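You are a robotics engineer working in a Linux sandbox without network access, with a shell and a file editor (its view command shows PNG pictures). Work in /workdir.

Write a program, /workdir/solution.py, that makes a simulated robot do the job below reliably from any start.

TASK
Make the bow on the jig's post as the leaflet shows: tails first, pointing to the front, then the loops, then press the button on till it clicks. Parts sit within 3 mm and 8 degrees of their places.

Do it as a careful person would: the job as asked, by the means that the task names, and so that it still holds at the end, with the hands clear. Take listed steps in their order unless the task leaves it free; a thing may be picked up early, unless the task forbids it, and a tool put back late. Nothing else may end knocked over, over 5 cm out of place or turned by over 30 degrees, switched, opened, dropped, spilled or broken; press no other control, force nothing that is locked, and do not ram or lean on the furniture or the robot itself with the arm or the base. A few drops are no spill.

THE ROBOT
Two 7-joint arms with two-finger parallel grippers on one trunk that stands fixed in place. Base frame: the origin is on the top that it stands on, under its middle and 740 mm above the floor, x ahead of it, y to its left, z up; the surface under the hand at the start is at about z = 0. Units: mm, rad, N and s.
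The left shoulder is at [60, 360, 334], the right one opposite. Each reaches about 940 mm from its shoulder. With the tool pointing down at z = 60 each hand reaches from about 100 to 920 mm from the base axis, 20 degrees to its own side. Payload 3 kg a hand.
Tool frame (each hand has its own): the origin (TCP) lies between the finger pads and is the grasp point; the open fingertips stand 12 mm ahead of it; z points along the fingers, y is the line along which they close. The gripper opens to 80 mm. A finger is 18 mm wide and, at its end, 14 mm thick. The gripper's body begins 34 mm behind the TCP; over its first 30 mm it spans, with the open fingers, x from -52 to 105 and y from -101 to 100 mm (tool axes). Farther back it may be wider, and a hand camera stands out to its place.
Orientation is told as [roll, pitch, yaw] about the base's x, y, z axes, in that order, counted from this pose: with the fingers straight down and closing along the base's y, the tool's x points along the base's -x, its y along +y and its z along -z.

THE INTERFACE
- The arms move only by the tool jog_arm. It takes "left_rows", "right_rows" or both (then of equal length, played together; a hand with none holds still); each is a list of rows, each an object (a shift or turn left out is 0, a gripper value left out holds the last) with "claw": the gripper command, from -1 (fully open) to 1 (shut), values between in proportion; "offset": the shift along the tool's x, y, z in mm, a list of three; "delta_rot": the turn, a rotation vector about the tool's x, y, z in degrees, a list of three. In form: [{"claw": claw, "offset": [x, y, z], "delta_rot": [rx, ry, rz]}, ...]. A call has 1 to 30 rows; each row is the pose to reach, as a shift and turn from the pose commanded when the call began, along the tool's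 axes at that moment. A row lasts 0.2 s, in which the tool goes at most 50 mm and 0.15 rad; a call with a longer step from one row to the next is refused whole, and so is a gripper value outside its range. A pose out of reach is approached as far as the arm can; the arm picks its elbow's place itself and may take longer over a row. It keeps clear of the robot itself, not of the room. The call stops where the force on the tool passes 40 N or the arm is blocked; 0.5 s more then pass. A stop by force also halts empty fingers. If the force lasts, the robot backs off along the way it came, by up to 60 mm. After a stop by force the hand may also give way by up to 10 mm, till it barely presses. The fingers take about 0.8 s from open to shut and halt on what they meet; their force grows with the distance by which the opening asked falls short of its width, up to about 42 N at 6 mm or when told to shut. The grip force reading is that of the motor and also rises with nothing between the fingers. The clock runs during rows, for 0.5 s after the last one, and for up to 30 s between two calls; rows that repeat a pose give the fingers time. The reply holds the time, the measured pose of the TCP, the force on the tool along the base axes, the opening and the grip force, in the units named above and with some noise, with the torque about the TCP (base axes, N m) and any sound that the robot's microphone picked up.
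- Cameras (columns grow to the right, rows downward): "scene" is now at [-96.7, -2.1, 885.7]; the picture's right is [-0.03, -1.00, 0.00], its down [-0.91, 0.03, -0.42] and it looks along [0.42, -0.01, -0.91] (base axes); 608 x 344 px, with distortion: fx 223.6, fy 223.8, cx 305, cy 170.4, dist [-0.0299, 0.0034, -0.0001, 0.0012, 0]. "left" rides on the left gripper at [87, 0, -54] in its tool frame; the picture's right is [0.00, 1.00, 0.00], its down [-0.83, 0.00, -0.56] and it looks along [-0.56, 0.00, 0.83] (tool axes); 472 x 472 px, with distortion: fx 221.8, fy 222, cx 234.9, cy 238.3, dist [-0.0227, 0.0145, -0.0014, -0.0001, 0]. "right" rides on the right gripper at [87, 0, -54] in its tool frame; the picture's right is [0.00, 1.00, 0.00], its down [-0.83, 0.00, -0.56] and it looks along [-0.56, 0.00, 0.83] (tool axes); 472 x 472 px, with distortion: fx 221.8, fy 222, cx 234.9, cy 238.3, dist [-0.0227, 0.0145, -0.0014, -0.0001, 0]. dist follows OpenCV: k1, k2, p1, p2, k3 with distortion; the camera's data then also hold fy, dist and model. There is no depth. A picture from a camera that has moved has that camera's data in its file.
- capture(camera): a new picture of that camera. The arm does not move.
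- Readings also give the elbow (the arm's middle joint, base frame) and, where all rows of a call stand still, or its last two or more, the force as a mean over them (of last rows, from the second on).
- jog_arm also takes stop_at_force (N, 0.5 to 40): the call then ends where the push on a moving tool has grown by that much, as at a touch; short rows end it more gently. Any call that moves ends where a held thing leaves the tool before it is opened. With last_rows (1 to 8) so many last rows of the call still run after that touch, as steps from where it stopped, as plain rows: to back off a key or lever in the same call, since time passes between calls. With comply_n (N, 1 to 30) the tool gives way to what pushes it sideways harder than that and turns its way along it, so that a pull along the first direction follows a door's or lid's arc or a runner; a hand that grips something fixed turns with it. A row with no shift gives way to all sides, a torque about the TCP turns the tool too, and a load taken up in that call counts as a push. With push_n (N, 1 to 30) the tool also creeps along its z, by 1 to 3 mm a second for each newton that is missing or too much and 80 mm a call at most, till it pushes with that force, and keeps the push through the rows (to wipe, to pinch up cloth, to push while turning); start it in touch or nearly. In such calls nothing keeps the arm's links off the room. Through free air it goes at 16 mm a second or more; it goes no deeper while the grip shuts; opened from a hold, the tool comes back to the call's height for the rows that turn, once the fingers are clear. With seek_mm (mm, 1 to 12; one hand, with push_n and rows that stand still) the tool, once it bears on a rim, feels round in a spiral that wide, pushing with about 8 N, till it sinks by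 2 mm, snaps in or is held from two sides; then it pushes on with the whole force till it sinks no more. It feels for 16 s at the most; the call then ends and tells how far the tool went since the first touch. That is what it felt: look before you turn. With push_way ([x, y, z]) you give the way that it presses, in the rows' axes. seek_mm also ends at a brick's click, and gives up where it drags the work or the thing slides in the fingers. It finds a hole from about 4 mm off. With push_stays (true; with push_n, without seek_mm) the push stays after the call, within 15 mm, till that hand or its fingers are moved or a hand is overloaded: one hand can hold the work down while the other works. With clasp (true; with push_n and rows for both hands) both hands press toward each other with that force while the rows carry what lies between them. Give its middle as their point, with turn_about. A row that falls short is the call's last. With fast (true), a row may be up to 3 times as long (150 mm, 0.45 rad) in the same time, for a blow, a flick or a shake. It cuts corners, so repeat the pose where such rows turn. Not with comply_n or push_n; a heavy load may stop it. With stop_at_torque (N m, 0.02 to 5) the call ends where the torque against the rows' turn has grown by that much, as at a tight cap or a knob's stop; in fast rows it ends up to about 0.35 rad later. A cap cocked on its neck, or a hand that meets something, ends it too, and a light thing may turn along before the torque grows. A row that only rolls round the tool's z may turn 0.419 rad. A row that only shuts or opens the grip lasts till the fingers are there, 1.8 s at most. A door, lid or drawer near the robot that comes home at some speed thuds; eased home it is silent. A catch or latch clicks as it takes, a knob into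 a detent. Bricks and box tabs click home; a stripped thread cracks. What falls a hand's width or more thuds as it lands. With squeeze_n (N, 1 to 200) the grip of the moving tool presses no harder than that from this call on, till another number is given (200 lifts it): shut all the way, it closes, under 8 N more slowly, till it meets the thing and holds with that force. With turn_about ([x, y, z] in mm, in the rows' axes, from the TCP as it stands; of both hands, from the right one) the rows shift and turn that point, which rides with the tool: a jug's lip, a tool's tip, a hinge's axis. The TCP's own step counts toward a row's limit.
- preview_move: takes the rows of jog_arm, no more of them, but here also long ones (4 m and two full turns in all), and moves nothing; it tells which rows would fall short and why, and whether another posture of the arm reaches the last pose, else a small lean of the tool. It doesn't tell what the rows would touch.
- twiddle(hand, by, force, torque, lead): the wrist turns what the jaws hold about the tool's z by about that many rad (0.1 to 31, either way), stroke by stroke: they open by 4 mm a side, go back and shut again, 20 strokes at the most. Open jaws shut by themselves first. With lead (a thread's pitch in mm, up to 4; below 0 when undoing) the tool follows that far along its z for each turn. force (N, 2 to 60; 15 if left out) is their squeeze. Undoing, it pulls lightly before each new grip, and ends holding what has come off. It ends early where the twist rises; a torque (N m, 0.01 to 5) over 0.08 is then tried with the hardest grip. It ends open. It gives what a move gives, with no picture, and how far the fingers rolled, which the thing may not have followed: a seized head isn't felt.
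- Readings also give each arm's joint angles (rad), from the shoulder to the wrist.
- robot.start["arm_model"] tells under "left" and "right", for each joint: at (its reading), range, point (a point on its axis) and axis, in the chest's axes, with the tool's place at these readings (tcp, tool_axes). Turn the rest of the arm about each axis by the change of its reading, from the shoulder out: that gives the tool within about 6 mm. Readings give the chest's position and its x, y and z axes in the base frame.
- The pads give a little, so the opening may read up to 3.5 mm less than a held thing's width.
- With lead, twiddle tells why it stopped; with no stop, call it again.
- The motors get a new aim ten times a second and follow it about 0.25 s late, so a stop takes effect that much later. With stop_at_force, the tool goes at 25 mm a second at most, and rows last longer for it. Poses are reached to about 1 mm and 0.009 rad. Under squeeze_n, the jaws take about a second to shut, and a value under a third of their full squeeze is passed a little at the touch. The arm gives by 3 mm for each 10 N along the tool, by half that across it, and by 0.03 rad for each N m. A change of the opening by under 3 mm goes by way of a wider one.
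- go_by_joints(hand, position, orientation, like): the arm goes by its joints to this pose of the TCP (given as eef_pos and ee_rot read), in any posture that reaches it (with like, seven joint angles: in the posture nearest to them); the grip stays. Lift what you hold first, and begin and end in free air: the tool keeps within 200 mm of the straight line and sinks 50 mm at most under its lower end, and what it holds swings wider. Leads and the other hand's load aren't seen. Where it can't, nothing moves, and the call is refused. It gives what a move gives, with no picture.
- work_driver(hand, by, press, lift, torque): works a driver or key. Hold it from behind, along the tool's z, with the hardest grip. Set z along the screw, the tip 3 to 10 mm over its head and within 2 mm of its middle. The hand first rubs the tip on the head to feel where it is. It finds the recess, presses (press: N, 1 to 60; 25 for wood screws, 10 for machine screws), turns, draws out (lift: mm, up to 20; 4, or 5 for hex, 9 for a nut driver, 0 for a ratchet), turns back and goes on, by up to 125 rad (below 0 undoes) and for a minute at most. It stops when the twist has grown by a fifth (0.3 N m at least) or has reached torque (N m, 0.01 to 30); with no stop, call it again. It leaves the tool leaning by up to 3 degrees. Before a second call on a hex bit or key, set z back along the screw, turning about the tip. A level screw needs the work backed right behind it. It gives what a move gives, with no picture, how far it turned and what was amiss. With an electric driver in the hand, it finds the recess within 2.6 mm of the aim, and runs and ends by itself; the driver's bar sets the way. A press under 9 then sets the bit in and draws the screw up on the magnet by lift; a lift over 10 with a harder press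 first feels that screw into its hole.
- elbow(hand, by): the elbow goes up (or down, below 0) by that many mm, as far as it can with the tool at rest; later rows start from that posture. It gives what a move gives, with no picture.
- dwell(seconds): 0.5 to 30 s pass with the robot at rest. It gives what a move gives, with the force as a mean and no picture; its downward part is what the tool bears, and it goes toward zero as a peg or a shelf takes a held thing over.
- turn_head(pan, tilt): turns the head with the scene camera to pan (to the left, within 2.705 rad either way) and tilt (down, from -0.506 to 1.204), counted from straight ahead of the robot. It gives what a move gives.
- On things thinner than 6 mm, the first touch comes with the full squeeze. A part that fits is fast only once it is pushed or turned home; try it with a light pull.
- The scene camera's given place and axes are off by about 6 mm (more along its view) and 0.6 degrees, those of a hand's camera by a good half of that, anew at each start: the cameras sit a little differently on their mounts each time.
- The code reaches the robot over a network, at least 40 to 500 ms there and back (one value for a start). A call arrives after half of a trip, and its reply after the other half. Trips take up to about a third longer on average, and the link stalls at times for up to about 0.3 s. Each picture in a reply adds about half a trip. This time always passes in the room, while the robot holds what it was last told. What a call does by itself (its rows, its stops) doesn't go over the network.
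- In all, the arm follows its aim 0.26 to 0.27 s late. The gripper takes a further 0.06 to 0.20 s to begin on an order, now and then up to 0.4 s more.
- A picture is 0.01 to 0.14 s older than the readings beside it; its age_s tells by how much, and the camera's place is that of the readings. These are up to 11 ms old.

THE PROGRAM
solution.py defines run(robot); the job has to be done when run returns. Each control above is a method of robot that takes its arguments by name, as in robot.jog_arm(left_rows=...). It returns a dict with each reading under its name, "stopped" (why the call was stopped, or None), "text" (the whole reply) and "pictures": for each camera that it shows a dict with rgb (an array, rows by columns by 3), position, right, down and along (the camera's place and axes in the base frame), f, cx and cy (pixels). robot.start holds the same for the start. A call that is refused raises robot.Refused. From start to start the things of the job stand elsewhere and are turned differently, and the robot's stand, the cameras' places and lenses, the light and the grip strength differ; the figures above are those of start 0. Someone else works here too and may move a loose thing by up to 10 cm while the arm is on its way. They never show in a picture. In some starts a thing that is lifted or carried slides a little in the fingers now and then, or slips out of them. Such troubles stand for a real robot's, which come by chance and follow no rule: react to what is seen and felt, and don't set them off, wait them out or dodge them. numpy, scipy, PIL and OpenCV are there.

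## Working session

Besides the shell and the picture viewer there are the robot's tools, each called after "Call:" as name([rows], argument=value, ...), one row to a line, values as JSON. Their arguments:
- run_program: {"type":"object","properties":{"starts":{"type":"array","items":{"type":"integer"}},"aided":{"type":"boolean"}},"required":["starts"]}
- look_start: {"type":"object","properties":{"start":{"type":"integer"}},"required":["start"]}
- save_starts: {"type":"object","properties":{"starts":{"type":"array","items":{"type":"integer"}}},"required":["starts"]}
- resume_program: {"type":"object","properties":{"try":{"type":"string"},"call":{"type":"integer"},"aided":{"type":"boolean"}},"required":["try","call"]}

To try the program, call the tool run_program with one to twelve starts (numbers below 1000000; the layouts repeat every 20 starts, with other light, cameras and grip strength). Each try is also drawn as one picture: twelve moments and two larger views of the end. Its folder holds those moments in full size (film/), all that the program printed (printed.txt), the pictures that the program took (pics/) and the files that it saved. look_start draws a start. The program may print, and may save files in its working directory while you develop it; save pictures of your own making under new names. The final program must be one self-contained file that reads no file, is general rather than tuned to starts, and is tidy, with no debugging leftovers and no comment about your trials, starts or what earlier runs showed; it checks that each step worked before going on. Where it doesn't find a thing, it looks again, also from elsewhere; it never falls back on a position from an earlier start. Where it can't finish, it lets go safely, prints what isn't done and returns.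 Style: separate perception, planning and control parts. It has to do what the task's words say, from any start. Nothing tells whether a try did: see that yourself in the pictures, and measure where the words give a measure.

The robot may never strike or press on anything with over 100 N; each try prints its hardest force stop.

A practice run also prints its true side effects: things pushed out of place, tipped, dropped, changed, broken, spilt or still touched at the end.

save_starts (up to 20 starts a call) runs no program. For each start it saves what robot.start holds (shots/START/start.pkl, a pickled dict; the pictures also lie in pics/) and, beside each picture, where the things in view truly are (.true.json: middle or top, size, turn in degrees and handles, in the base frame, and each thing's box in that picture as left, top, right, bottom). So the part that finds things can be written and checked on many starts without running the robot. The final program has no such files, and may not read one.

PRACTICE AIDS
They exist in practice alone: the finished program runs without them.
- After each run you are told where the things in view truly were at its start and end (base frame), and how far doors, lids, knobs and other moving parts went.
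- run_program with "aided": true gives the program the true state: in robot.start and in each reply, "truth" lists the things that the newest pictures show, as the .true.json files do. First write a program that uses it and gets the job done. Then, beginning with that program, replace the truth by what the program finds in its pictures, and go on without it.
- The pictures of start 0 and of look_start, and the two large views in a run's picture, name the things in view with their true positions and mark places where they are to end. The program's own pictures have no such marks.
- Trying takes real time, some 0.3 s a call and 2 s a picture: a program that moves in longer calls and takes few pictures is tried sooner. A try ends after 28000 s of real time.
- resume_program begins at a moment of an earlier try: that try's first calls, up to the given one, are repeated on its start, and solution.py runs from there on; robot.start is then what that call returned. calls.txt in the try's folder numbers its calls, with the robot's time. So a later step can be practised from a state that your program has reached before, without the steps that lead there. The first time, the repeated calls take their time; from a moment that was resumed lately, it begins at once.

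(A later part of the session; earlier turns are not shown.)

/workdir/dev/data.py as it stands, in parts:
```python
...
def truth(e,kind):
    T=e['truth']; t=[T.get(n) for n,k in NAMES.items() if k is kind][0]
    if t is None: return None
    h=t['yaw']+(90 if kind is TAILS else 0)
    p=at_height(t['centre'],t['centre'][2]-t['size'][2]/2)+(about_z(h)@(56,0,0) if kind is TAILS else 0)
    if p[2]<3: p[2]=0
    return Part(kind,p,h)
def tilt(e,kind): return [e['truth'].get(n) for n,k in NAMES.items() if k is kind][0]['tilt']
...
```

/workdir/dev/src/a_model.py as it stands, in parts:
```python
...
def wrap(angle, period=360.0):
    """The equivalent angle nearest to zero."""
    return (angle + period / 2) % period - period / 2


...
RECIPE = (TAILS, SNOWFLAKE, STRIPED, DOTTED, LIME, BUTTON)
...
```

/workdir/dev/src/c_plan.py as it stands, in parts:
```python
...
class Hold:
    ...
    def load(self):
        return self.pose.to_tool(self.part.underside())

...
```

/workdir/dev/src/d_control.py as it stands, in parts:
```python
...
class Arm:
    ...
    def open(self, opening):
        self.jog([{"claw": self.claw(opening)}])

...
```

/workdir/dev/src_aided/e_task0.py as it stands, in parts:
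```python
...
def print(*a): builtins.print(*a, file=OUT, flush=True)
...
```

```bash
cd /workdir; cut -c1-210 runs/022_start35/trace.txt | head -150
```

```text
 > survey() call 0
   = find_board() -> Board[310. -90.   0.] 4.0 
   pic 3 left call 7
   pic 4 right call 8
   = find_mount() -> [ 90.   -1.5 -56.8] 
   = find_mount() -> [ 85.7  -5.4 -49.6] 
   = fit_board(Board[310. -90.   0.] 4.0 24) -> Board[309.5 -81.1   0. ] 0.1 
   = find_leaflet(Board[309.5 -81.1   0. ] 0.1) -> Leaflet[462.5 -42.9   0. ] -4.8 
   = find_parts([tail snow stri dott lime butt]) -> {tail[430.2 228.    0. ] h257 ERR[-0.2 -1.4  0.  -0.3] tilt0, stri[ 229.  -428.5    0. ] h90 ERR[ 1.   1.5  0.  -0.8] tilt0, snow[247.2 267.9   0. ] h125 ERR[
   > search([tail snow stri dott lime butt]) call 8
   > measure_post() call 8
     pic 5 right call 13
     pic 6 right call 16
     = fit_board(Board[309.5 -81.1   0. ] 0.1 6) -> Board[309.9 -80.4   0. ] -0.2 
     = fit_post(Board[309.9 -80.4   0. ] -0.2) -> [309.6 -79.2   0. ] 
 > add(tail) call 16
   > approach(tail[430.2 228.    0. ] h257) call 16
     > recheck(left tail[430.2 228.    0. ] h257) call 20
       pic 7 left call 21
       = find_parts([tail]) -> {tail[473.5 197.8   0. ] h255 ERR[ 0.  -1.1  0.   0.2] tilt0} 
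     < recheck -> tail[473.5 197.8   0. ] h255 ERR[ 0.  -1.1  0.   0.2] tilt0 
   > approach(tail[473.5 197.8   0. ] h255) call 21
     > recheck(left tail[473.5 197.8   0. ] h255) call 23
       pic 8 left call 24
       = find_parts([tail]) -> {tail[473.9 198.1   0. ] h255 ERR[ 0.3 -0.8  0.   0.4] tilt0} 
     < recheck -> tail[473.9 198.1   0. ] h255 ERR[ 0.3 -0.8  0.   0.4] tilt0 
   < approach -> Plan(left 180/40 w22 SHIFT tail[433.5 237.8   0. ] h225 c4) cpu 13
   > lower_to(left Pose[475. 201.  17.  75.  40.   0.]) call 25
     = feel_down(left Pose[475. 201.  17.  75.  40.   0.] 4) -> -0.6 
   < lower_to -> True 
   > take(left Plan(left 180/40 w22 SHIFT tail[433.5 237.8   0. ] h225 c4)) call 30
     pic 9 left call 32
     = measure_part(tail[473.9 198.1   0. ] h255) -> None 
   < take -> True 
   > carry(left Plan(left 180/40 w22 SHIFT tail[433.5 237.8   0. ] h225 c4)) call 32
   < carry -> True 
   > put_down(left tail[433.5 237.8   0. ] h225) call 35
     = feel_down(left Pose[436. 240.  12.  45.  40.   0.] 4) -> 3.7 
   < put_down -> True 
   > approach(tail[433.5 237.8   0. ] h-135) call 39
     > recheck(left tail[433.5 237.8   0. ] h-135) call 42
       pic 10 left call 43
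       = find_parts([tail]) -> {tail[435.6 238.1   0. ] h-132 ERR[ 0.   0.7  0.  -0.1] tilt0} 
     < recheck -> tail[435.6 238.1   0. ] h-132 ERR[ 0.   0.7  0.  -0.1] tilt0 
   < approach -> Plan(left 0/40 w22 post tail[309.8 -79.8  19. ] h-0 c33) 
   > lower_to(left Pose[ 433.  236.   17. -132.   40.    0.]) call 44
     = feel_down(left Pose[ 433.  236.   17. -132.   40.    0.] 4) -> -1.1 
   < lower_to -> True 
   > take(left Plan(left 0/40 w22 post tail[309.8 -79.8  19. ] h-0 c33)) call 49
     pic 11 left call 51
     = measure_part(tail[435.6 238.1   0. ] h-132) -> tail[436.  238.4   0. ] h-132 ERR[ 0.5  1.   0.  -0.1] tilt0 
   < take -> True 
   > carry(left Plan(left 0/40 w22 post tail[309.8 -79.8  19. ] h-0 c33)) call 51
   < carry -> True 
   > seat(left Plan(left 0/40 w22 post tail[309.8 -79.8  19. ] h-0 c33)) call 54
     > review_hold(left) call 54
       pic 12 left call 55
       = measure_part(tail[309.9 -80.7 101. ] h-0) -> tail[309.7 -80.4 101. ] h-0 ERR[-1.3  0.5  2.   0.6] tilt2 
     > thread(left Pose[312. -80.  35.  -0.  40.  -0.] Plan(left 0/40 w22 post tail[309.8 -79.8  19. ] h-0 c33)) call 58
       = feel_down(left Pose[312. -80.  35.  -0.  40.  -0.] 6 3) -> 0.2 
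     < thread -> True 
     > on_post(tail left) call 63
       pic 13 left call 64
       = measure_part(tail[309.8 -79.8  19. ] h-0 180.0) -> tail[309.8 -79.8  19. ] h-1 ERR[-1.2 -0.8  0.  -0.6] tilt1 
     < on_post -> tail[309.8 -79.8  19. ] h-1 ERR[-1.2 -0.8  0.  -0.6] tilt1 
   < seat -> True 
   > align(tail) call 64
 > add(snow) call 64
   > approach(snow[247.2 267.9   0. ] h125) call 64
     > recheck(left snow[247.2 267.9   0. ] h125) call 66
       pic 14 left call 67
       = find_parts([snow]) -> {snow[246.7 269.5   0. ] h125 ERR[-0.3 -0.5  0.   0.4] tilt0} 
     < recheck -> snow[246.7 269.5   0. ] h125 ERR[-0.3 -0.5  0.   0.4] tilt0 
   < approach -> Plan(left 180/30 w22 post snow[309.8 -79.8  37.7] h120 c17) 
   > lower_to(left Pose[247. 269.  17. -55.  30.   0.]) call 68
     = feel_down(left Pose[247. 269.  17. -55.  30.   0.] 4) -> 1.1 
   < lower_to -> True 
   > take(left Plan(left 180/30 w22 post snow[309.8 -79.8  37.7] h120 c17)) call 73
     pic 15 left call 75
     = measure_part(snow[246.7 269.5   0. ] h125) -> snow[247.1 269.3   0. ] h125 ERR[ 0.1 -0.7  0.   0.4] tilt0 
   < take -> True 
   > carry(left Plan(left 180/30 w22 post snow[309.8 -79.8  37.7] h120 c17)) call 75
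   < carry -> True 
   > seat(left Plan(left 180/30 w22 post snow[309.8 -79.8  37.7] h120 c17)) call 78
     > review_hold(left) call 78
       pic 16 left call 79
       = measure_part(snow[311.8 -82.8 101.3] h120) -> snow[311.5 -82.9 101.3] h117 ERR[-0.5  0.1  1.3 -0.1] tilt0 
     > thread(left Pose[310. -80.  56. -57.  30.   0.] Plan(left 180/30 w22 post snow[309.8 -79.8  37.7] h120 c17)) call 82
       = feel_down(left Pose[310. -80.  56. -57.  30.   0.] 6 3) -> -0.5 
     < thread -> True 
     > on_post(snow left) call 86
       pic 17 left call 87
       = measure_part(snow[309.8 -79.8  31. ] h-60 90.0) -> snow[309.8 -79.8  31. ] h-60 ERR[-0.2  0.2  0.  -0.1] tilt1 
     < on_post -> snow[309.8 -79.8  31. ] h-60 ERR[-0.2  0.2  0.  -0.1] tilt1 
   < seat -> True 
   > align(snow) call 87
 > add(stri) call 87
   > approach(stri[ 229.  -428.5    0. ] h90) call 87
     > recheck(right stri[ 229.  -428.5    0. ] h90) call 91
       pic 18 right call 92
       = find_parts([stri]) -> {stri[ 228.1 -429.6    0. ] h91 ERR[ 0.1  0.4  0.  -0.4] tilt0} 
     < recheck -> stri[ 228.1 -429.6    0. ] h91 ERR[ 0.1  0.4  0.  -0.4] tilt0 
   < approach -> Plan(right 200/30 w22 post stri[309.8 -79.8  43. ] h240 c35) 
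   > lower_to(right Pose[ 228. -430.   17.  -69.   30.    0.]) call 93
     = feel_down(right Pose[ 228. -430.   17.  -69.   30.    0.] 4) -> -1.1 
   < lower_to -> True 
   > take(right Plan(right 200/30 w22 post stri[309.8 -79.8  43. ] h240 c35)) call 98
     pic 19 right call 100
     = measure_part(stri[ 228.1 -429.6    0. ] h91) -> stri[ 228.5 -429.6    0. ] h94 ERR[ 0.5 -0.6  0.   0.5] tilt1 
   < take -> True 
   > carry(right Plan(right 200/30 w22 post stri[309.8 -79.8  43. ] h240 c35)) call 100
   < carry -> True 
   > seat(right Plan(right 200/30 w22 post stri[309.8 -79.8  43. ] h240 c35)) call 103
     > review_hold(right) call 103
       pic 20 right call 104
       = measure_part(stri[309.3 -80.9 100.5] h-120) -> stri[309.3 -81.1 100.5] h-120 ERR[ 0.3  0.9 -0.5  0.8] tilt1 
     > thread(right Pose[310. -80.  59.  77.  29.   0.] Plan(right 200/30 w22 post stri[309.8 -79.8  43. ] h240 c35)) call 106
       = feel_down(right Pose[310. -80.  59.  77.  29.   0.] 6 3) -> -0.1 
     < thread -> True 
     > on_post(stri right) call 110
       pic 21 right call 111
       = measure_part(stri[309.8 -79.8  43. ] h60 90.0) -> stri[309.8 -79.8  43. ] h59 ERR[-0.2  0.2  0.   0.1] tilt1 
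     < on_post -> stri[309.8 -79.8  43. ] h59 ERR[-0.2  0.2  0.   0.1] tilt1 
   < seat -> True 
   > align(stri) call 111
 > add(dott) call 111
   > approach(dott[ 316. -358.    0.] h92) call 111
     > recheck(right dott[ 316. -358.    0.] h92) call 113
       pic 22 right call 114
       = find_parts([dott]) -> {dott[ 316.2 -357.8    0. ] h92 ERR[0.2 0.2 0.  0.6] tilt0, lime[ 389.3 -335.2    0. ] h104 ERR[ 0.3 -0.2  0.   0.9] tilt0} 
     < recheck -> dott[ 316.2 -357.8    0. ] h92 ERR[0.2 0.2 0.  0.6] tilt0 
   < approach -> Plan(right -10/30 w22 post dott[309.8 -79.8  55. ] h-0 c20) cpu 4
   > lower_to(right Pose[ 316. -357.   17.   82.   30.    0.]) call 115
     = feel_down(right Pose[ 316. -357.   17.   82.   30.    0.] 4) -> -0.3 
   < lower_to -> True 
   > take(right Plan(right -10/30 w22 post dott[309.8 -79.8  55. ] h-0 c20)) call 120
     pic 23 right call 122
     = measure_part(dott[ 316.2 -357.8    0. ] h92) -> dott[ 316.4 -357.5    0. ] h92 ERR[-0.6  0.5  0.   0.7] tilt0 
   < take -> True 
   > carry(right Plan(right -10/30 w22 post dott[309.8 -79.8  55. ] h-0 c20)) call 122
   < carry -> True 
   > seat(right Plan(right -10/30 w22 post dott[309.8 -79.8  55. ] h-0 c20)) call 125
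     > review_hold(right) call 125
       pic 24 right call 126
       = measure_part(dott[306.7 -80.6  99.7] h-0) -> dott[306.3 -80.4  99.7] h6 ERR[ 0.3  0.6 -0.3  0.7] tilt1 
     > thread(right Pose[310. -80.  72. -16.  30.   0.] Plan(right -10/30 w22 post dott[309.8 -79.8  55. ] h-0 c20)) call 129
       = feel_down(right Pose[310. -80.  72. -16.  30.   0.] 6 3) -> -0.1 
     < thread -> True 
     > on_post(dott right) call 133
       pic 25 right call 134
```

View /workdir/runs/022_start35/film.png

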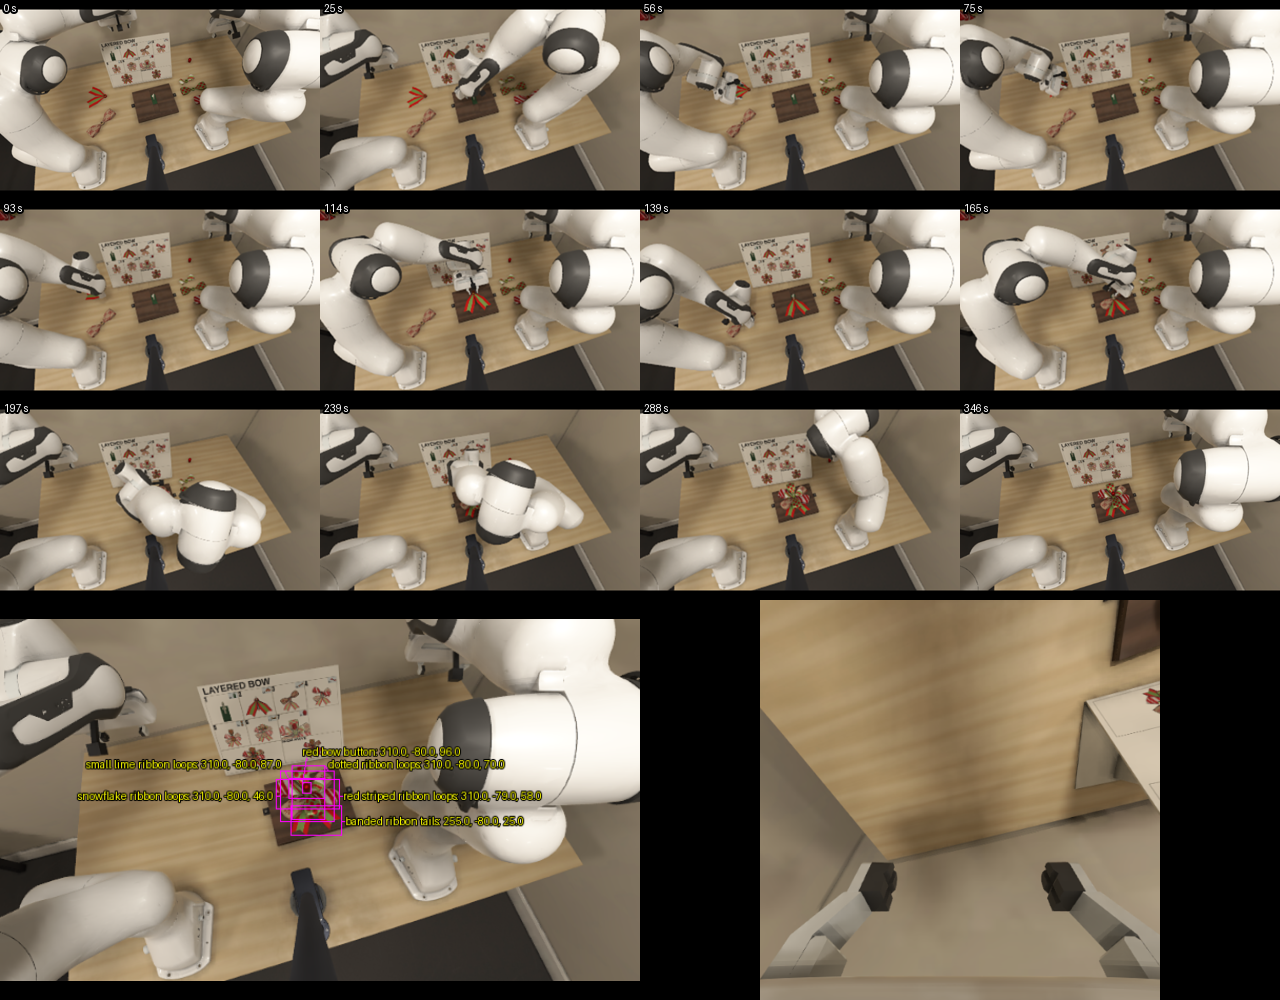

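```bash
cd /workdir; cut -c1-330 runs/022_start35/trace.txt | tail -32; grep -c . runs/022_start35/calls.txt; grep -A14 "^178" runs/022_start35/calls.txt | cut -c1-100 | head -5
```

```text
       = find_parts([butt]) -> {butt[ 551.  -420.7    0. ] h0 ERR[ 0.  -0.7  0.  -0. ] tilt0} 
     < recheck -> butt[ 551.  -420.7    0. ] h0 ERR[ 0.  -0.7  0.  -0. ] tilt0 
   < approach -> Plan(right 0/15 w24 post butt[309.8 -79.8  79.5] h90 c1) cpu 4
   > lower_to(right Pose[ 551. -420.   25.   90.   15.    0.]) call 160
     = feel_down(right Pose[ 551. -420.   25.   90.   15.    0.] 4) -> -0.4 
   < lower_to -> True 
   > take(right Plan(right 0/15 w24 post butt[309.8 -79.8  79.5] h90 c1)) call 165
     pic 31 right call 167
     = measure_part(butt[ 551.  -420.7    0. ] h90) -> butt[ 551.1 -421.     0. ] h90 ERR[ 0.1 -1.   0.   0. ] tilt0 
   < take -> True 
   > carry(right Plan(right 0/15 w24 post butt[309.8 -79.8  79.5] h90 c1)) call 167
   < carry -> True 
   > seat(right Plan(right 0/15 w24 post butt[309.8 -79.8  79.5] h90 c1)) call 170
     > review_hold(right) call 170
       pic 32 right call 171
       = measure_part(butt[310.4 -83.1 103.1] h90) -> None 
     > thread(right Pose[310. -80. 104.  90.  15.  -0.] Plan(right 0/15 w24 post butt[309.8 -79.8  79.5] h90 c1)) call 173
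       = feel_down(right Pose[310. -80. 104.  90.  15.  -0.] 3.5 3) -> 12.9 
       = feel_down(right Pose[310. -80. 104.  90.  15.  -0.] 10 2) -> 12.9 
       STOP 176 stopped in row 1 (right hand): it sank and bears again, or is held from two sides; the commanded pose is now the measured one
       SEEK time_s: 331.8 left_eef_pos: [438.5, 318.0, 342.6] left_ee_rot: [-0.003, 0.007, -0.108] left_wrist_force: [0.3, 0.9, 0.5] left_mean force: [0.04, -0.04, 0.07] left_ft_torque: [-0.03, 0.01, 0.04] left_grip_width: 80.1 left_finger_force: 0.1 left_joint angles: [0.166, -0.522, -0.051, 2.557, -0.024, 1.1
       = feel_down(right Pose[311. -81. 104.  90.  15.  -0.] 10 2) -> 2.3 
     < thread -> True 
     > press_home(right) call 177
       ['heard: snap']
       = feel_down(right Pose[311. -81.  98.  90.  15.  -0.] 12 1.5) -> 7.1 
     < press_home -> True 
   < seat -> True 
   > align(butt) call 181
 > withdraw() call 181
   elbow right [-0.705, -0.557, 0.351, 2.562, 0.204, 1.121, -0.175]
 true turns [1, 1, 0, 3, -1] calls 184 STOP seek
184
178 334.8 s jog_arm
179 336.0 s jog_arm
180 337.9 s jog_arm
181 339.6 s jog_arm
182 340.0 s preview_move
```

Call:
run_program(starts=[40,41,42,44,45,46,48,49,50,51,52,53], aided=true)

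```text
start 40: the program ran to its end; ended at 307 s after 193 calls; force stops 0; side effects: none; picture: runs/023_start40/film.png
truly, at the start (base frame, mm): banded ribbon tails middle [434.0, 306.0, 6.0], turned -113.0 degrees; snowflake ribbon loops middle [196.0, 267.0, 15.0], turned -112.0 degrees; red striped ribbon loops middle [174.0, -207.0, 15.0], turned -62.0 degrees; dotted ribbon loops middle [303.0, -236.0, 15.0], turned -85.0 degrees; small lime ribbon loops middle [467.0, -249.0, 20.0], turned -118.0 degrees; red bow button middle [489.0, -362.0, 17.0], turned -75.0 degrees; bow leaflet middle [643.0, 34.0, 133.0], turned -89.0 degrees; green bow back middle [360.0, 20.0, 51.0], turned -90.0 degrees
truly, at the end (base frame, mm): banded ribbon tails middle [304.0, 20.0, 25.0], turned -89.0 degrees; snowflake ribbon loops middle [359.0, 20.0, 46.0], turned 120.0 degrees; red striped ribbon loops middle [359.0, 20.0, 58.0], turned -119.0 degrees; dotted ribbon loops middle [360.0, 20.0, 70.0], turned -179.0 degrees; small lime ribbon loops middle [359.0, 20.0, 87.0], turned -90.0 degrees; red bow button middle [360.0, 20.0, 96.0], turned -44.0 degrees
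The bow is made.
true turns [1, 0, 1, 1, 0] calls 193

start 41: the program ran to its end; ended at 291 s after 182 calls; force stops 0; side effects: none; picture: runs/023_start41/film.png
truly, at the start (base frame, mm): banded ribbon tails middle [438.0, 588.0, 6.0], turned -87.0 degrees; snowflake ribbon loops middle [151.0, 543.0, 15.0], turned 87.0 degrees; red striped ribbon loops middle [224.0, 1.0, 15.0], turned -85.0 degrees; dotted ribbon loops middle [308.0, -12.0, 15.0], turned -86.0 degrees; small lime ribbon loops middle [532.0, 68.0, 20.0], turned -108.0 degrees; red bow button middle [533.0, -45.0, 17.0], turned -52.0 degrees; green bow back middle [360.0, 320.0, 51.0], turned -90.0 degrees; bow leaflet middle [643.0, 427.0, 133.0], turned -89.0 degrees
truly, at the end (base frame, mm): banded ribbon tails middle [304.0, 321.0, 25.0], turned -90.0 degrees; snowflake ribbon loops middle [359.0, 320.0, 46.0], turned -60.0 degrees; red striped ribbon loops middle [359.0, 320.0, 58.0], turned 60.0 degrees; dotted ribbon loops middle [359.0, 320.0, 70.0], turned -1.0 degrees; small lime ribbon loops middle [359.0, 320.0, 87.0], turned -91.0 degrees; red bow button middle [360.0, 320.0, 96.0], turned -67.0 degrees
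The bow is made.
true turns [0, 0, 0, -1, -1] calls 182

start 42: the program ran to its end; ended at 284 s after 173 calls; force stops 0; side effects: none; picture: runs/023_start42/film.png
truly, at the start (base frame, mm): banded ribbon tails middle [535.0, 641.0, 6.0], turned -132.0 degrees; red striped ribbon loops middle [159.0, 114.0, 15.0], turned -55.0 degrees; dotted ribbon loops middle [324.0, -4.0, 15.0], turned -82.0 degrees; small lime ribbon loops middle [454.0, 50.0, 20.0], turned -109.0 degrees; red bow button middle [585.0, -38.0, 17.0], turned -26.0 degrees; bow leaflet middle [620.0, 236.0, 133.0], turned -91.0 degrees; green bow back middle [360.0, 320.0, 51.0], turned -90.0 degrees
truly, at the end (base frame, mm): banded ribbon tails middle [305.0, 321.0, 25.0], turned -90.0 degrees; snowflake ribbon loops middle [360.0, 320.0, 46.0], turned 121.0 degrees; red striped ribbon loops middle [360.0, 320.0, 58.0], turned 61.0 degrees; dotted ribbon loops middle [361.0, 320.0, 70.0], turned 0.0 degrees; small lime ribbon loops middle [360.0, 320.0, 87.0], turned -90.0 degrees; red bow button middle [360.0, 320.0, 96.0], turned -27.0 degrees
The bow is made.
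true turns [0, 1, 1, 0, 0] calls 173

start 44: the program ran to its end; ended at 289 s after 171 calls; force stops 0; side effects: none; picture: runs/023_start44/film.png
truly, at the start (base frame, mm): banded ribbon tails middle [480.0, 415.0, 6.0], turned -97.0 degrees; snowflake ribbon loops middle [252.0, 423.0, 15.0], turned 89.0 degrees; red striped ribbon loops middle [154.0, -74.0, 15.0], turned -111.0 degrees; dotted ribbon loops middle [346.0, -196.0, 15.0], turned -94.0 degrees; small lime ribbon loops middle [443.0, -132.0, 20.0], turned -79.0 degrees; red bow button middle [463.0, -243.0, 17.0], turned -106.0 degrees; bow leaflet middle [602.0, 74.0, 133.0], turned -87.0 degrees; green bow back middle [360.0, 120.0, 51.0], turned -90.0 degrees
truly, at the end (base frame, mm): banded ribbon tails middle [305.0, 119.0, 25.0], turned -90.0 degrees; snowflake ribbon loops middle [360.0, 120.0, 46.0], turned -60.0 degrees; red striped ribbon loops middle [360.0, 120.0, 58.0], turned -119.0 degrees; dotted ribbon loops middle [360.0, 120.0, 70.0], turned -180.0 degrees; small lime ribbon loops middle [360.0, 119.0, 87.0], turned -90.0 degrees; red bow button middle [360.0, 120.0, 96.0], turned -105.0 degrees
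The bow is made.
true turns [0, 0, 1, 0, 0] calls 171

start 45: the program ran to its end; ended at 296 s after 171 calls; force stops 0; side effects: none; picture: runs/023_start45/film.png
truly, at the start (base frame, mm): banded ribbon tails middle [466.0, 407.0, 6.0], turned -80.0 degrees; snowflake ribbon loops middle [232.0, 345.0, 15.0], turned 64.0 degrees; red striped ribbon loops middle [220.0, -193.0, 15.0], turned 59.0 degrees; dotted ribbon loops middle [368.0, -145.0, 15.0], turned -112.0 degrees; small lime ribbon loops middle [489.0, -141.0, 20.0], turned -118.0 degrees; red bow button middle [537.0, -265.0, 17.0], turned -139.0 degrees; bow leaflet middle [651.0, 85.0, 133.0], turned -91.0 degrees; green bow back middle [360.0, 120.0, 51.0], turned -90.0 degrees
truly, at the end (base frame, mm): banded ribbon tails middle [304.0, 119.0, 25.0], turned -89.0 degrees; snowflake ribbon loops middle [359.0, 120.0, 46.0], turned -60.0 degrees; red striped ribbon loops middle [360.0, 120.0, 58.0], turned 61.0 degrees; dotted ribbon loops middle [360.0, 120.0, 70.0], turned -180.0 degrees; small lime ribbon loops middle [359.0, 120.0, 87.0], turned -90.0 degrees; red bow button middle [360.0, 120.0, 96.0], turned -143.0 degrees
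The bow is made.
true turns [1, 0, 1, 0, 0] calls 171 !take

start 46: the program ran to its end; ended at 322 s after 202 calls; force stops 0; side effects: none; picture: runs/023_start46/film.png
truly, at the start (base frame, mm): banded ribbon tails middle [414.0, 426.0, 6.0], turned 120.0 degrees; snowflake ribbon loops middle [226.0, 459.0, 15.0], turned -75.0 degrees; red striped ribbon loops middle [120.0, -117.0, 15.0], turned -107.0 degrees; dotted ribbon loops middle [306.0, -190.0, 15.0], turned -105.0 degrees; small lime ribbon loops middle [404.0, -124.0, 20.0], turned 99.0 degrees; red bow button middle [515.0, -162.0, 17.0], turned -84.0 degrees; bow leaflet middle [601.0, 90.0, 133.0], turned -89.0 degrees; green bow back middle [310.0, 120.0, 51.0], turned -90.0 degrees
truly, at the end (base frame, mm): banded ribbon tails middle [254.0, 120.0, 25.0], turned -90.0 degrees; snowflake ribbon loops middle [309.0, 120.0, 46.0], turned 120.0 degrees; red striped ribbon loops middle [309.0, 120.0, 58.0], turned -120.0 degrees; dotted ribbon loops middle [309.0, 120.0, 70.0], turned 0.0 degrees; small lime ribbon loops middle [309.0, 120.0, 87.0], turned 90.0 degrees; red bow button middle [310.0, 120.0, 96.0], turned 81.0 degrees
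The bow is made.
true turns [0, 0, 0, 0, 0] calls 202 slip !go find_again recover

start 48: the program ran to its end; ended at 372 s after 202 calls; force stops 0; side effects: none; picture: runs/023_start48/film.png
truly, at the start (base frame, mm): banded ribbon tails middle [451.0, 266.0, 6.0], turned -112.0 degrees; snowflake ribbon loops middle [257.0, 307.0, 15.0], turned 98.0 degrees; red striped ribbon loops middle [217.0, -300.0, 15.0], turned -69.0 degrees; dotted ribbon loops middle [354.0, -309.0, 15.0], turned -88.0 degrees; small lime ribbon loops middle [433.0, -292.0, 20.0], turned -81.0 degrees; red bow button middle [513.0, -284.0, 17.0], turned -28.0 degrees; bow leaflet middle [660.0, -50.0, 133.0], turned -90.0 degrees; green bow back middle [360.0, -30.0, 51.0], turned -90.0 degrees
truly, at the end (base frame, mm): banded ribbon tails middle [304.0, -30.0, 25.0], turned -90.0 degrees; snowflake ribbon loops middle [359.0, -29.0, 46.0], turned 120.0 degrees; red striped ribbon loops middle [360.0, -30.0, 58.0], turned -120.0 degrees; dotted ribbon loops middle [359.0, -30.0, 70.0], turned 180.0 degrees; small lime ribbon loops middle [360.0, -30.0, 87.0], turned -90.0 degrees; red bow button middle [360.0, -30.0, 96.0], turned 2.0 degrees
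The bow is made.
true turns [0, 0, 0, 0, 0] calls 202

start 49: the program ran to its end; ended at 256 s after 162 calls; force stops 0; side effects: none; picture: runs/023_start49/film.png
truly, at the start (base frame, mm): banded ribbon tails middle [444.0, 309.0, 6.0], turned -87.0 degrees; snowflake ribbon loops middle [256.0, 319.0, 15.0], turned -111.0 degrees; red striped ribbon loops middle [256.0, -233.0, 15.0], turned -106.0 degrees; dotted ribbon loops middle [374.0, -307.0, 15.0], turned -91.0 degrees; small lime ribbon loops middle [457.0, -231.0, 20.0], turned -110.0 degrees; red bow button middle [546.0, -275.0, 17.0], turned -9.0 degrees; bow leaflet middle [634.0, -16.0, 133.0], turned -88.0 degrees; green bow back middle [360.0, 20.0, 51.0], turned -90.0 degrees
truly, at the end (base frame, mm): banded ribbon tails middle [305.0, 20.0, 25.0], turned -90.0 degrees; snowflake ribbon loops middle [360.0, 20.0, 46.0], turned 120.0 degrees; red striped ribbon loops middle [360.0, 20.0, 58.0], turned -119.0 degrees; dotted ribbon loops middle [360.0, 20.0, 70.0], turned 1.0 degrees; small lime ribbon loops middle [360.0, 20.0, 87.0], turned -89.0 degrees; red bow button middle [360.0, 20.0, 96.0], turned -8.0 degrees
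The bow is made.
true turns [0, 0, 1, 1, 1] calls 162

start 50: the program ran to its end; ended at 245 s after 170 calls; force stops 1, the hardest at 40 N; side effects: none; picture: runs/023_start50/film.png
truly, at the start (base frame, mm): banded ribbon tails middle [461.0, 483.0, 6.0], turned -101.0 degrees; snowflake ribbon loops middle [212.0, 430.0, 15.0], turned -63.0 degrees; red striped ribbon loops middle [212.0, -182.0, 15.0], turned -95.0 degrees; dotted ribbon loops middle [306.0, -195.0, 15.0], turned -82.0 degrees; small lime ribbon loops middle [470.0, -163.0, 20.0], turned -104.0 degrees; red bow button middle [390.0, -275.0, 17.0], turned -68.0 degrees; bow leaflet middle [642.0, 108.0, 133.0], turned -92.0 degrees; green bow back middle [360.0, 120.0, 51.0], turned -90.0 degrees
truly, at the end (base frame, mm): banded ribbon tails middle [304.0, 120.0, 25.0], turned -89.0 degrees; snowflake ribbon loops middle [359.0, 120.0, 46.0], turned -60.0 degrees; red striped ribbon loops middle [359.0, 120.0, 58.0], turned -121.0 degrees; dotted ribbon loops middle [360.0, 120.0, 70.0], turned 180.0 degrees; small lime ribbon loops middle [360.0, 120.0, 87.0], turned -90.0 degrees; red bow button middle [360.0, 120.0, 96.0], turned -52.0 degrees
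The bow is made.
true turns [1, 0, -1, 0, 0] calls 170 STOP

start 51: the program ran to its end; ended at 293 s after 178 calls; force stops 0; side effects: none; picture: runs/023_start51/film.png
truly, at the start (base frame, mm): banded ribbon tails middle [454.0, 638.0, 6.0], turned -37.0 degrees; snowflake ribbon loops middle [195.0, 572.0, 15.0], turned -106.0 degrees; red striped ribbon loops middle [211.0, 51.0, 15.0], turned -107.0 degrees; dotted ribbon loops middle [338.0, -11.0, 15.0], turned -112.0 degrees; small lime ribbon loops middle [438.0, 99.0, 20.0], turned -91.0 degrees; red bow button middle [443.0, 1.0, 17.0], turned 0.0 degrees; bow leaflet middle [625.0, 287.0, 133.0], turned -97.0 degrees; green bow back middle [360.0, 320.0, 51.0], turned -90.0 degrees
truly, at the end (base frame, mm): banded ribbon tails middle [304.0, 320.0, 25.0], turned -90.0 degrees; snowflake ribbon loops middle [359.0, 320.0, 46.0], turned 120.0 degrees; red striped ribbon loops middle [359.0, 320.0, 58.0], turned 60.0 degrees; dotted ribbon loops middle [359.0, 320.0, 70.0], turned 0.0 degrees; small lime ribbon loops middle [359.0, 320.0, 87.0], turned -90.0 degrees; red bow button middle [360.0, 320.0, 96.0], turned -29.0 degrees
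The bow is made.
true turns [0, 0, 0, 0, 0] calls 178 find_again slide STOP seek

start 52: the program ran to its end; ended at 290 s after 175 calls; force stops 0; side effects: none; picture: runs/023_start52/film.png
truly, at the start (base frame, mm): banded ribbon tails middle [433.0, 280.0, 6.0], turned -82.0 degrees; snowflake ribbon loops middle [219.0, 340.0, 15.0], turned -100.0 degrees; red striped ribbon loops middle [213.0, -260.0, 15.0], turned -81.0 degrees; dotted ribbon loops middle [327.0, -291.0, 15.0], turned -86.0 degrees; small lime ribbon loops middle [457.0, -230.0, 20.0], turned -97.0 degrees; red bow button middle [529.0, -329.0, 17.0], turned -67.0 degrees; bow leaflet middle [640.0, 38.0, 133.0], turned -87.0 degrees; green bow back middle [360.0, 20.0, 51.0], turned -90.0 degrees
truly, at the end (base frame, mm): banded ribbon tails middle [305.0, 21.0, 25.0], turned -90.0 degrees; snowflake ribbon loops middle [360.0, 21.0, 46.0], turned -60.0 degrees; red striped ribbon loops middle [360.0, 20.0, 58.0], turned -119.0 degrees; dotted ribbon loops middle [360.0, 20.0, 70.0], turned 180.0 degrees; small lime ribbon loops middle [360.0, 20.0, 87.0], turned -90.0 degrees; red bow button middle [360.0, 20.0, 96.0], turned -66.0 degrees
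The bow is made.
true turns [0, 0, 1, 0, 0] calls 175

start 53: the program ran to its end; ended at 390 s after 225 calls; force stops 0; side effects: none; picture: runs/023_start53/film.png
truly, at the start (base frame, mm): banded ribbon tails middle [437.0, 629.0, 6.0], turned -103.0 degrees; snowflake ribbon loops middle [176.0, 590.0, 15.0], turned -128.0 degrees; red striped ribbon loops middle [195.0, 42.0, 15.0], turned -67.0 degrees; dotted ribbon loops middle [335.0, 33.0, 15.0], turned -90.0 degrees; small lime ribbon loops middle [469.0, 73.0, 20.0], turned -79.0 degrees; red bow button middle [445.0, -92.0, 17.0], turned 139.0 degrees; green bow back middle [360.0, 320.0, 51.0], turned -90.0 degrees; bow leaflet middle [652.0, 357.0, 133.0], turned -94.0 degrees
truly, at the end (base frame, mm): banded ribbon tails middle [304.0, 322.0, 25.0], turned -92.0 degrees; snowflake ribbon loops middle [359.0, 320.0, 46.0], turned 116.0 degrees; red striped ribbon loops middle [360.0, 320.0, 58.0], turned 59.0 degrees; dotted ribbon loops middle [359.0, 320.0, 70.0], turned 0.0 degrees; small lime ribbon loops middle [359.0, 321.0, 87.0], turned -90.0 degrees; red bow button middle [360.0, 320.0, 96.0], turned 111.0 degrees
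The bow is made.
true turns [-2, -4, -1, 0, 0] calls 225 STOP seek
```

```bash
cd /workdir; echo 50; grep -B7 -A8 STOP runs/023_start50/trace.txt | cut -c1-190; echo 45; grep -B9 -A3 "take -> False" runs/023_start45/trace.txt | cut -c1-190; for s in 51 53; do echo $s; grep -B12 -A3 STOP runs/023_start$s/trace.txt | grep -v "pic \|SEEK" | cut -c1-170; done
```

```text
50
   > take(left Plan(left 180/45 w50 SHIFT snow[288.9 427.2   0. ] h117 c59)) call 47
     pic 12 left call 49
     = measure_part(snow[210.7 430.8   0. ] h117) -> snow[210.4 430.6   0. ] h117 ERR[-0.6  0.6  0.  -0. ] tilt0 
   < take -> True 
   > carry(left Plan(left 180/45 w50 SHIFT snow[288.9 427.2   0. ] h117 c59)) call 49
   < carry -> True 
   > put_down(left snow[288.9 427.2   0. ] h117) call 52
     STOP 53 stopped in row 17 (left hand): the force on the tool passed its limit at 40 N (the readings are from after the stop); the commanded pose is now the me
     = feel_down(left Pose[324. 358.  13. -62.  45.   0.] 4) -> 2.8 
   < put_down -> True 
   > approach(snow[288.9 427.2   0. ] h117) call 56
     > recheck(left snow[288.9 427.2   0. ] h117) call 58
       pic 13 left call 59
       = find_parts([snow]) -> {snow[289.4 426.9   0. ] h117 ERR[-0.6  0.9  0.   0.1] tilt0} 
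     < recheck -> snow[289.4 426.9   0. ] h117 ERR[-0.6  0.9  0.   0.1] tilt0 
   < approach -> Plan(left 190/30 w22 post snow[359.5 120.1  37.7] h121 c20) 
--
     > press_home(right) call 164
       ['heard: snap']
       = feel_down(right Pose[360. 120.  99.  91.  15.   0.] 12 1.5) -> 6.9 
     < press_home -> True 
   < seat -> True 
   > align(butt) call 168
 > withdraw() call 168
 true turns [1, 0, -1, 0, 0] calls 170 STOP
45
     > recheck(right butt[ 536.2 -264.9    0. ] h0) call 134
       pic 27 right call 135
       = find_parts([butt]) -> {butt[ 538.1 -265.8    0. ] h0 ERR[ 1.1 -0.8  0.   0. ] tilt0} 
     < recheck -> butt[ 538.1 -265.8    0. ] h0 ERR[ 1.1 -0.8  0.   0. ] tilt0 
   < approach -> Plan(right 0/15 w24 post butt[359.9 119.9  79.5] h90 c1) 
   > lower_to(right Pose[ 538. -266.   25.   90.   15.    0.]) call 136
     = feel_down(right Pose[ 538. -266.   25.   90.   15.    0.] 4) -> 0.4 
   < lower_to -> True 
   > take(right Plan(right 0/15 w24 post butt[359.9 119.9  79.5] h90 c1)) call 141
   < take -> False 
   > approach(butt[ 538.1 -265.8    0. ] h0) call 144
     > recheck(right butt[ 538.1 -265.8    0. ] h0) call 146
       pic 28 right call 147
51
     = measure_part(butt[443.3   0.3   0. ] h120) -> None 
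   < take -> True 
   > carry(right Plan(right 0/-15 w24 post butt[359.7 320.1  79.5] h90 c13)) call 160
   < carry -> True 
   > seat(right Plan(right 0/-15 w24 post butt[359.7 320.1  79.5] h90 c13)) call 163
     > review_hold(right) call 163
       = measure_part(butt[356.9 318.  101. ] h91) -> None 
     > thread(right Pose[360. 321. 104.  90. -15.   0.] Plan(right 0/-15 w24 post butt[359.7 320.1  79.5] h90 c13)) call 167
       = feel_down(right Pose[360. 321. 104.  90. -15.   0.] 3.5 3) -> 11.6 
       = feel_down(right Pose[360. 321. 104.  90. -15.   0.] 10 2) -> 11.5 
       STOP 170 stopped in row 1 (right hand): it sank and bears again, or is held from two sides; the commanded pose is now the measured one
       = feel_down(right Pose[360. 321. 104.  90. -15.   0.] 10 2) -> 1.0 
     < thread -> True 
     > press_home(right) call 171
       ['heard: snap']
       = feel_down(right Pose[360. 321.  97.  90. -15.   0.] 12 1.5) -> 7.0 
     < press_home -> True 
   < seat -> True 
   > align(butt) call 175
 > withdraw() call 175
   elbow right [0.62, -0.564, -0.37, 2.555, -0.22, 1.127, 0.182]
 true turns [0, 0, 0, 0, 0] calls 178 find_again slide STOP seek
53
     = measure_part(lime[468.3  73.1   0. ] h101) -> lime[465.2  79.3   0. ] h102 ERR[-2.8  7.3  0.   0.6] tilt1 
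   < take -> True 
   > carry(right Plan(right 0/-12 w22 post lime[359.8 320.   67.3] h90 c24)) call 170
   < carry -> True 
   > seat(right Plan(right 0/-12 w22 post lime[359.8 320.   67.3] h90 c24)) call 173
     > review_hold(right) call 173
       = measure_part(lime[360.5 320.5 101. ] h90) -> lime[358.8 319.7 101. ] h90 ERR[-1.2  6.7 -0.   1.1] tilt1 
     > thread(right Pose[360. 314.  82.  90. -12.   0.] Plan(right 0/-12 w22 post lime[359.8 320.   67.3] h90 c24)) call 176
       = feel_down(right Pose[360. 314.  82.  90. -12.   0.] 6 3) -> 23.5 
       = feel_down(right Pose[360. 314.  82.  90. -12.   0.] 10 2) -> 22.2 
       STOP 179 stopped in row 1 (right hand): it sank and bears again, or is held from two sides; the commanded pose is now the measured one
       = feel_down(right Pose[360. 317.  82.  90. -12.   0.] 10 2) -> 0.7 
     < thread -> True 
--
       = measure_part(butt[359.  318.6  99.2] h90) -> None 
     > thread(right Pose[360. 318. 105.  90. -15.  -0.] Plan(right 0/-15 w24 post butt[359.8 320.   79.5] h90 c14)) call 218
       = feel_down(right Pose[360. 318. 105.  90. -15.  -0.] 3.5 3) -> 2.2 
     < thread -> True 
     > press_home(right) call 219
       ['heard: snap']
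       = feel_down(right Pose[359. 318. 100.  91. -15.  -0.] 12 1.5) -> 7.0 
     < press_home -> True 
   < seat -> True 
   > align(butt) call 223
 > withdraw() call 223
 true turns [-2, -4, -1, 0, 0] calls 225 STOP seek
```

```bash
cd /workdir; grep -E "add\(|approach ->|on_post ->|align|find_again|search\(|recheck ->.*None|measure_part.*None" runs/023_start53/trace.txt | cut -c1-150; grep -h "> thread" -A1 runs/02[23]_*/trace.txt | grep -A1 butt | grep feel_down | awk '{print $NF}' | tr '\n' ' '; grep -h "= measure_part(butt" runs/02[23]_*/trace.txt | cut -c20-140
```

```text
   > search([tail snow stri dott lime butt]) call 8
 > add(tail) call 19
   < approach -> Plan(left 0/35 w22 post tail[359.8 320.   19. ] h0 c5) 
     < on_post -> tail[359.8 320.   19. ] h0 ERR[-1.2  0.   0.   0.4] tilt1 
   > align(tail) call 46
 > add(snow) call 46
   < approach -> Plan(left 0/30 w22 post snow[359.8 320.   37.7] h-60 c19) 
     < on_post -> snow[359.8 320.   31. ] h-63 ERR[ 0.8 -1.   0.   0.2] tilt1 
   > align(snow) call 69
       = measure_part(snow[359.8 320.   31. ] h-60 90.0) -> None 
     < on_post -> snow[359.8 320.   31. ] h-59 ERR[-0.2  0.   0.   0.9] tilt1 
 > add(stri) call 86
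   < approach -> Plan(right 0/18 w22 post stri[359.8 320.   43. ] h240 c13) cpu 4
     < on_post -> stri[359.8 320.   43. ] h57 ERR[-0.2  0.   0.   0.2] tilt1 
   > align(stri) call 111
     < on_post -> stri[359.8 320.   43. ] h60 ERR[-0.2  0.   0.  -0.1] tilt1 
 > add(dott) call 131
   < approach -> Plan(right 0/25 w22 post dott[359.8 320.   55. ] h180 c13) cpu 4
     < on_post -> dott[359.8 320.   55. ] h0 ERR[-0.2 -1.   0.   0.1] tilt0 
   > align(dott) call 159
 > add(lime) call 159
   < approach -> Plan(right 0/-12 w22 post lime[359.8 320.   67.3] h90 c24) cpu 4
     < on_post -> lime[359.8 320.   67. ] h87 ERR[0.8 0.  0.  0.2] tilt0 
   > align(lime) call 184
     < on_post -> lime[359.8 320.   67. ] h90 ERR[-1.2  0.   0.   0.2] tilt0 
 > add(butt) call 198
   < approach -> Plan(right 0/-15 w24 post butt[359.8 320.   79.5] h90 c14) 
     = measure_part(butt[445.7 -92.6   0. ] h120) -> None 
       = measure_part(butt[359.  318.6  99.2] h90) -> None 
   > align(butt) call 223
1.4 12.9 1.6 1.7 4.1 1.3 1.6 4.5 1.2 1.0 1.6 11.6 1.4 2.2 (butt[ 373.1 -310.3    0. ] h60) -> butt[ 373.  -310.6    0. ] h60 ERR[-0.  -1.6  0.  -0. ] tilt0 
rt(butt[309.3  20.4  99.9] h91) -> None 
(butt[ 551.  -420.7    0. ] h90) -> butt[ 551.1 -421.     0. ] h90 ERR[ 0.1 -1.   0.   0. ] tilt0 
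rt(butt[310.4 -83.1 103.1] h90) -> None 
(butt[ 509.  -652.6    0. ] h75) -> butt[ 509.  -652.3    0. ] h75 ERR[ 0.  -0.3  0.   0. ] tilt0 
rt(butt[ 358.4 -281.1   99.4] h90) -> None 
(butt[ 489.2 -362.1    0. ] h75) -> butt[ 489.4 -362.     0. ] h75 ERR[0.4 0.  0.  0. ] tilt0 
rt(butt[359.8  20.3  99.9] h90) -> butt[361.6  20.2  99.9] h74 ERR[ 1.6  0.2 -0.6  0. ] tilt0 
(butt[533.6 -46.3   0. ] h105) -> None 
rt(butt[360.7 320.8  99.8] h90) -> None 
(butt[586.3 -38.4   0. ] h90) -> None 
rt(butt[358.7 318.8 100. ] h90) -> None 
(butt[ 463.6 -243.2    0. ] h90) -> butt[ 464.5 -243.1    0. ] h90 ERR[ 0.5 -0.1  0.  -0. ] tilt0 
rt(butt[359.4 120.1 101.2] h91) -> None 
(butt[ 533.9 -212.9    0. ] h90) -> butt[ 534.5 -212.8    0. ] h90 ERR[ 0.5 -0.8  0.  -0. ] tilt0 
rt(butt[362.8 118.8  99.1] h90) -> None 
(butt[ 515.5 -162.2    0. ] h105) -> butt[ 515.4 -161.4    0. ] h105 ERR[ 0.4  0.6  0.  -0. ] tilt0 
rt(butt[308.6 118.4 100.3] h-90) -> None 
(butt[ 513.3 -284.3    0. ] h60) -> butt[ 513.1 -284.6    0. ] h60 ERR[ 0.1 -0.6  0.   0. ] tilt0 
rt(butt[359.9 -28.1 100.4] h90) -> None 
(butt[ 546.7 -275.6    0. ] h90) -> None 
rt(butt[359.7  21.3 101.3] h90) -> None 
(butt[ 389.9 -276.8    0. ] h75) -> butt[ 390.2 -276.8    0. ] h75 ERR[ 0.2 -0.8  0.   0. ] tilt0 
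rt(butt[361.1 122.   99.3] h90) -> None 
(butt[443.3   0.3   0. ] h120) -> None 
rt(butt[356.9 318.  101. ] h91) -> None 
(butt[ 529.9 -329.9    0. ] h90) -> butt[ 529.5 -330.1    0. ] h90 ERR[ 0.5 -1.1  0.   0. ] tilt0 
rt(butt[356.6  19.  101.9] h91) -> None 
(butt[445.7 -92.6   0. ] h120) -> None 
rt(butt[359.  318.6  99.2] h90) -> None 
```

```bash
cd /workdir/dev; cat > hist.py <<'EOF'
exec(open('/workdir/dev/data.py').read())
L=pickle.load(open(f'/workdir/runs/{sys.argv[1]}/log.pkl','rb'))
a,b=(int(sys.argv[2]),int(sys.argv[3])) if len(sys.argv)>2 else (0,999)
for i,e in enumerate(L):
    if a<=i<=b and e['tag']!='start':
        o=[]
        for k in RECIPE:
            p=truth(e,k)
            if p and p.base[2]>5: o.append(f"{k.name[:3]} {wrap(p.heading-k.heading,k.period):.0f} z{p.base[2]:.0f} t{tilt(e,k)}")
        print(i,e['tag'][-34:],'|',' | '.join(o))
EOF
python3 hist.py 023_start53 9 45 | cut -c1-150; grep -A8 "review_hold" ../runs/023_start53/trace.txt | grep -E "measure_part|feel_down" | cut -c1-150
```

```text
9 add:tail take | 
10 add:tail seat review_hold | tai 1 z98 t3
11 add:tail seat on_post:tail | tai 0 z19 t1
12 dd:snow approach:snow recheck:snow | tai 0 z19 t1
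13 add:snow take | tai 0 z19 t1
14 add:snow seat review_hold | tai 0 z19 t1 | sno -3 z99 t0
15 add:snow seat on_post:snow | tai 0 z19 t1 | sno -3 z31 t1
16 add:snow align:snow | tai 0 z19 t0 | sno -3 z31 t2
17 add:snow align:snow on_post:snow | tai 2 z19 t1 | sno 0 z31 t1
18 add:snow align:snow on_post:snow | tai 2 z19 t1 | sno 0 z31 t1
19 dd:stri approach:stri recheck:stri | tai 2 z19 t1 | sno 0 z31 t1
20 add:stri take | tai 2 z19 t1 | sno 0 z31 t1
21 add:stri seat review_hold | tai 2 z19 t1 | sno 0 z31 t1 | str 0 z97 t1
22 add:stri seat on_post:stri | tai -1 z19 t1 | sno -4 z31 t1 | str -3 z43 t1
23 add:stri align:stri | tai -2 z19 t0 | sno -4 z31 t0 | str -3 z43 t0
24 add:stri align:stri on_post:stri | tai -1 z19 t1 | sno -3 z31 t1 | str 0 z43 t1
25 dd:dott approach:dott recheck:dott | tai -1 z19 t1 | sno -3 z31 t1 | str 0 z43 t1
26 add:dott take | tai -1 z19 t1 | sno -3 z31 t1 | str 0 z43 t1
27 add:dott seat review_hold | tai -1 z19 t1 | sno -3 z31 t1 | str 0 z43 t1 | dot 0 z102 t0
28 add:dott seat on_post:dott | tai -2 z19 t0 | sno -4 z31 t0 | str -1 z43 t0 | dot 0 z55 t0
29 dd:lime approach:lime recheck:lime | tai -2 z19 t0 | sno -4 z31 t0 | str -1 z43 t0 | dot 0 z55 t0
30 add:lime take | tai -2 z19 t0 | sno -4 z31 t0 | str -1 z43 t0 | dot 0 z55 t0
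31 add:lime seat review_hold | tai -2 z19 t0 | sno -4 z31 t0 | str -1 z43 t0 | dot 0 z55 t0 | lim -1 z101 t1
32 add:lime seat on_post:lime | tai -2 z19 t0 | sno -5 z31 t0 | str -1 z43 t0 | dot -1 z55 t0 | lim -3 z67 t0
33 add:lime align:lime | tai -2 z19 t0 | sno -5 z31 t0 | str -1 z43 t0 | dot -1 z55 t0 | lim -3 z67 t0
34 add:lime align:lime on_post:lime | tai -1 z19 t0 | sno -4 z31 t0 | str 0 z43 t0 | dot 0 z55 t0 | lim 0 z67 t0
35 dd:butt approach:butt recheck:butt | tai -1 z19 t0 | sno -4 z31 t0 | str 0 z43 t0 | dot 0 z55 t0 | lim 0 z67 t0
36 add:butt take | tai -1 z19 t0 | sno -4 z31 t0 | str 0 z43 t0 | dot 0 z55 t0 | lim 0 z67 t0
37 add:butt seat review_hold | tai -1 z19 t0 | sno -4 z31 t0 | str 0 z43 t0 | dot 0 z55 t0 | lim 0 z67 t0 | but 20 z98 t1
       = measure_part(tail[356.9 320.  100.4] h0) -> tail[356.5 319.9 100.4] h1 ERR[-1.4 -0.1  2.4 -0.4] tilt3 
       = feel_down(left Pose[363. 320.  36.  -1.  35.   0.] 6 3) -> 1.2 
       = measure_part(tail[359.8 320.   19. ] h0 180.0) -> tail[359.8 320.   19. ] h0 ERR[-1.2  0.   0.   0.4] tilt1 
       = measure_part(snow[358.7 318.5  98.3] h-60) -> snow[358.6 319.1  98.3] h-63 ERR[-0.4  1.1 -0.7 -0.1] tilt0 
       = feel_down(left Pose[361. 319.  55. -56.  30.  -0.] 6 3) -> 1.1 
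       = measure_part(snow[359.8 320.   31. ] h-60 90.0) -> snow[359.8 320.   31. ] h-63 ERR[ 0.8 -1.   0.   0.2] tilt1 
       = measure_part(stri[358.8 321.1  97.7] h-120) -> stri[358.3 321.2  97.7] h-120 ERR[-0.7 -0.8  0.7 -0.3] tilt1 
       = feel_down(right Pose[360. 321.  58. 240.  18.   1.] 6 3) -> 0.3 
       = measure_part(stri[359.8 320.   43. ] h60 90.0) -> stri[359.8 320.   43. ] h57 ERR[-0.2  0.   0.   0.2] tilt1 
       = measure_part(dott[360.9 322.6 101.6] h-180) -> dott[361.  322.8 101.6] h-180 ERR[-1.  -0.2 -0.4  0.1] tilt0 
       = feel_down(right Pose[359. 320.  71. 181.  25.   0.] 6 3) -> -0.1 
       = measure_part(dott[359.8 320.   55. ] h0 90.0) -> dott[359.8 320.   55. ] h0 ERR[-0.2 -1.   0.   0.1] tilt0 
       = measure_part(lime[360.5 320.5 101. ] h90) -> lime[358.8 319.7 101. ] h90 ERR[-1.2  6.7 -0.   1.1] tilt1 
       = feel_down(right Pose[360. 314.  82.  90. -12.   0.] 6 3) -> 23.5 
       = feel_down(right Pose[360. 314.  82.  90. -12.   0.] 10 2) -> 22.2 
       = feel_down(right Pose[360. 317.  82.  90. -12.   0.] 10 2) -> 0.7 
       = measure_part(butt[359.  318.6  99.2] h90) -> None 
       = feel_down(right Pose[360. 318. 105.  90. -15.  -0.] 3.5 3) -> 2.2 
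       = feel_down(right Pose[359. 318. 100.  91. -15.  -0.] 12 1.5) -> 7.0 
```

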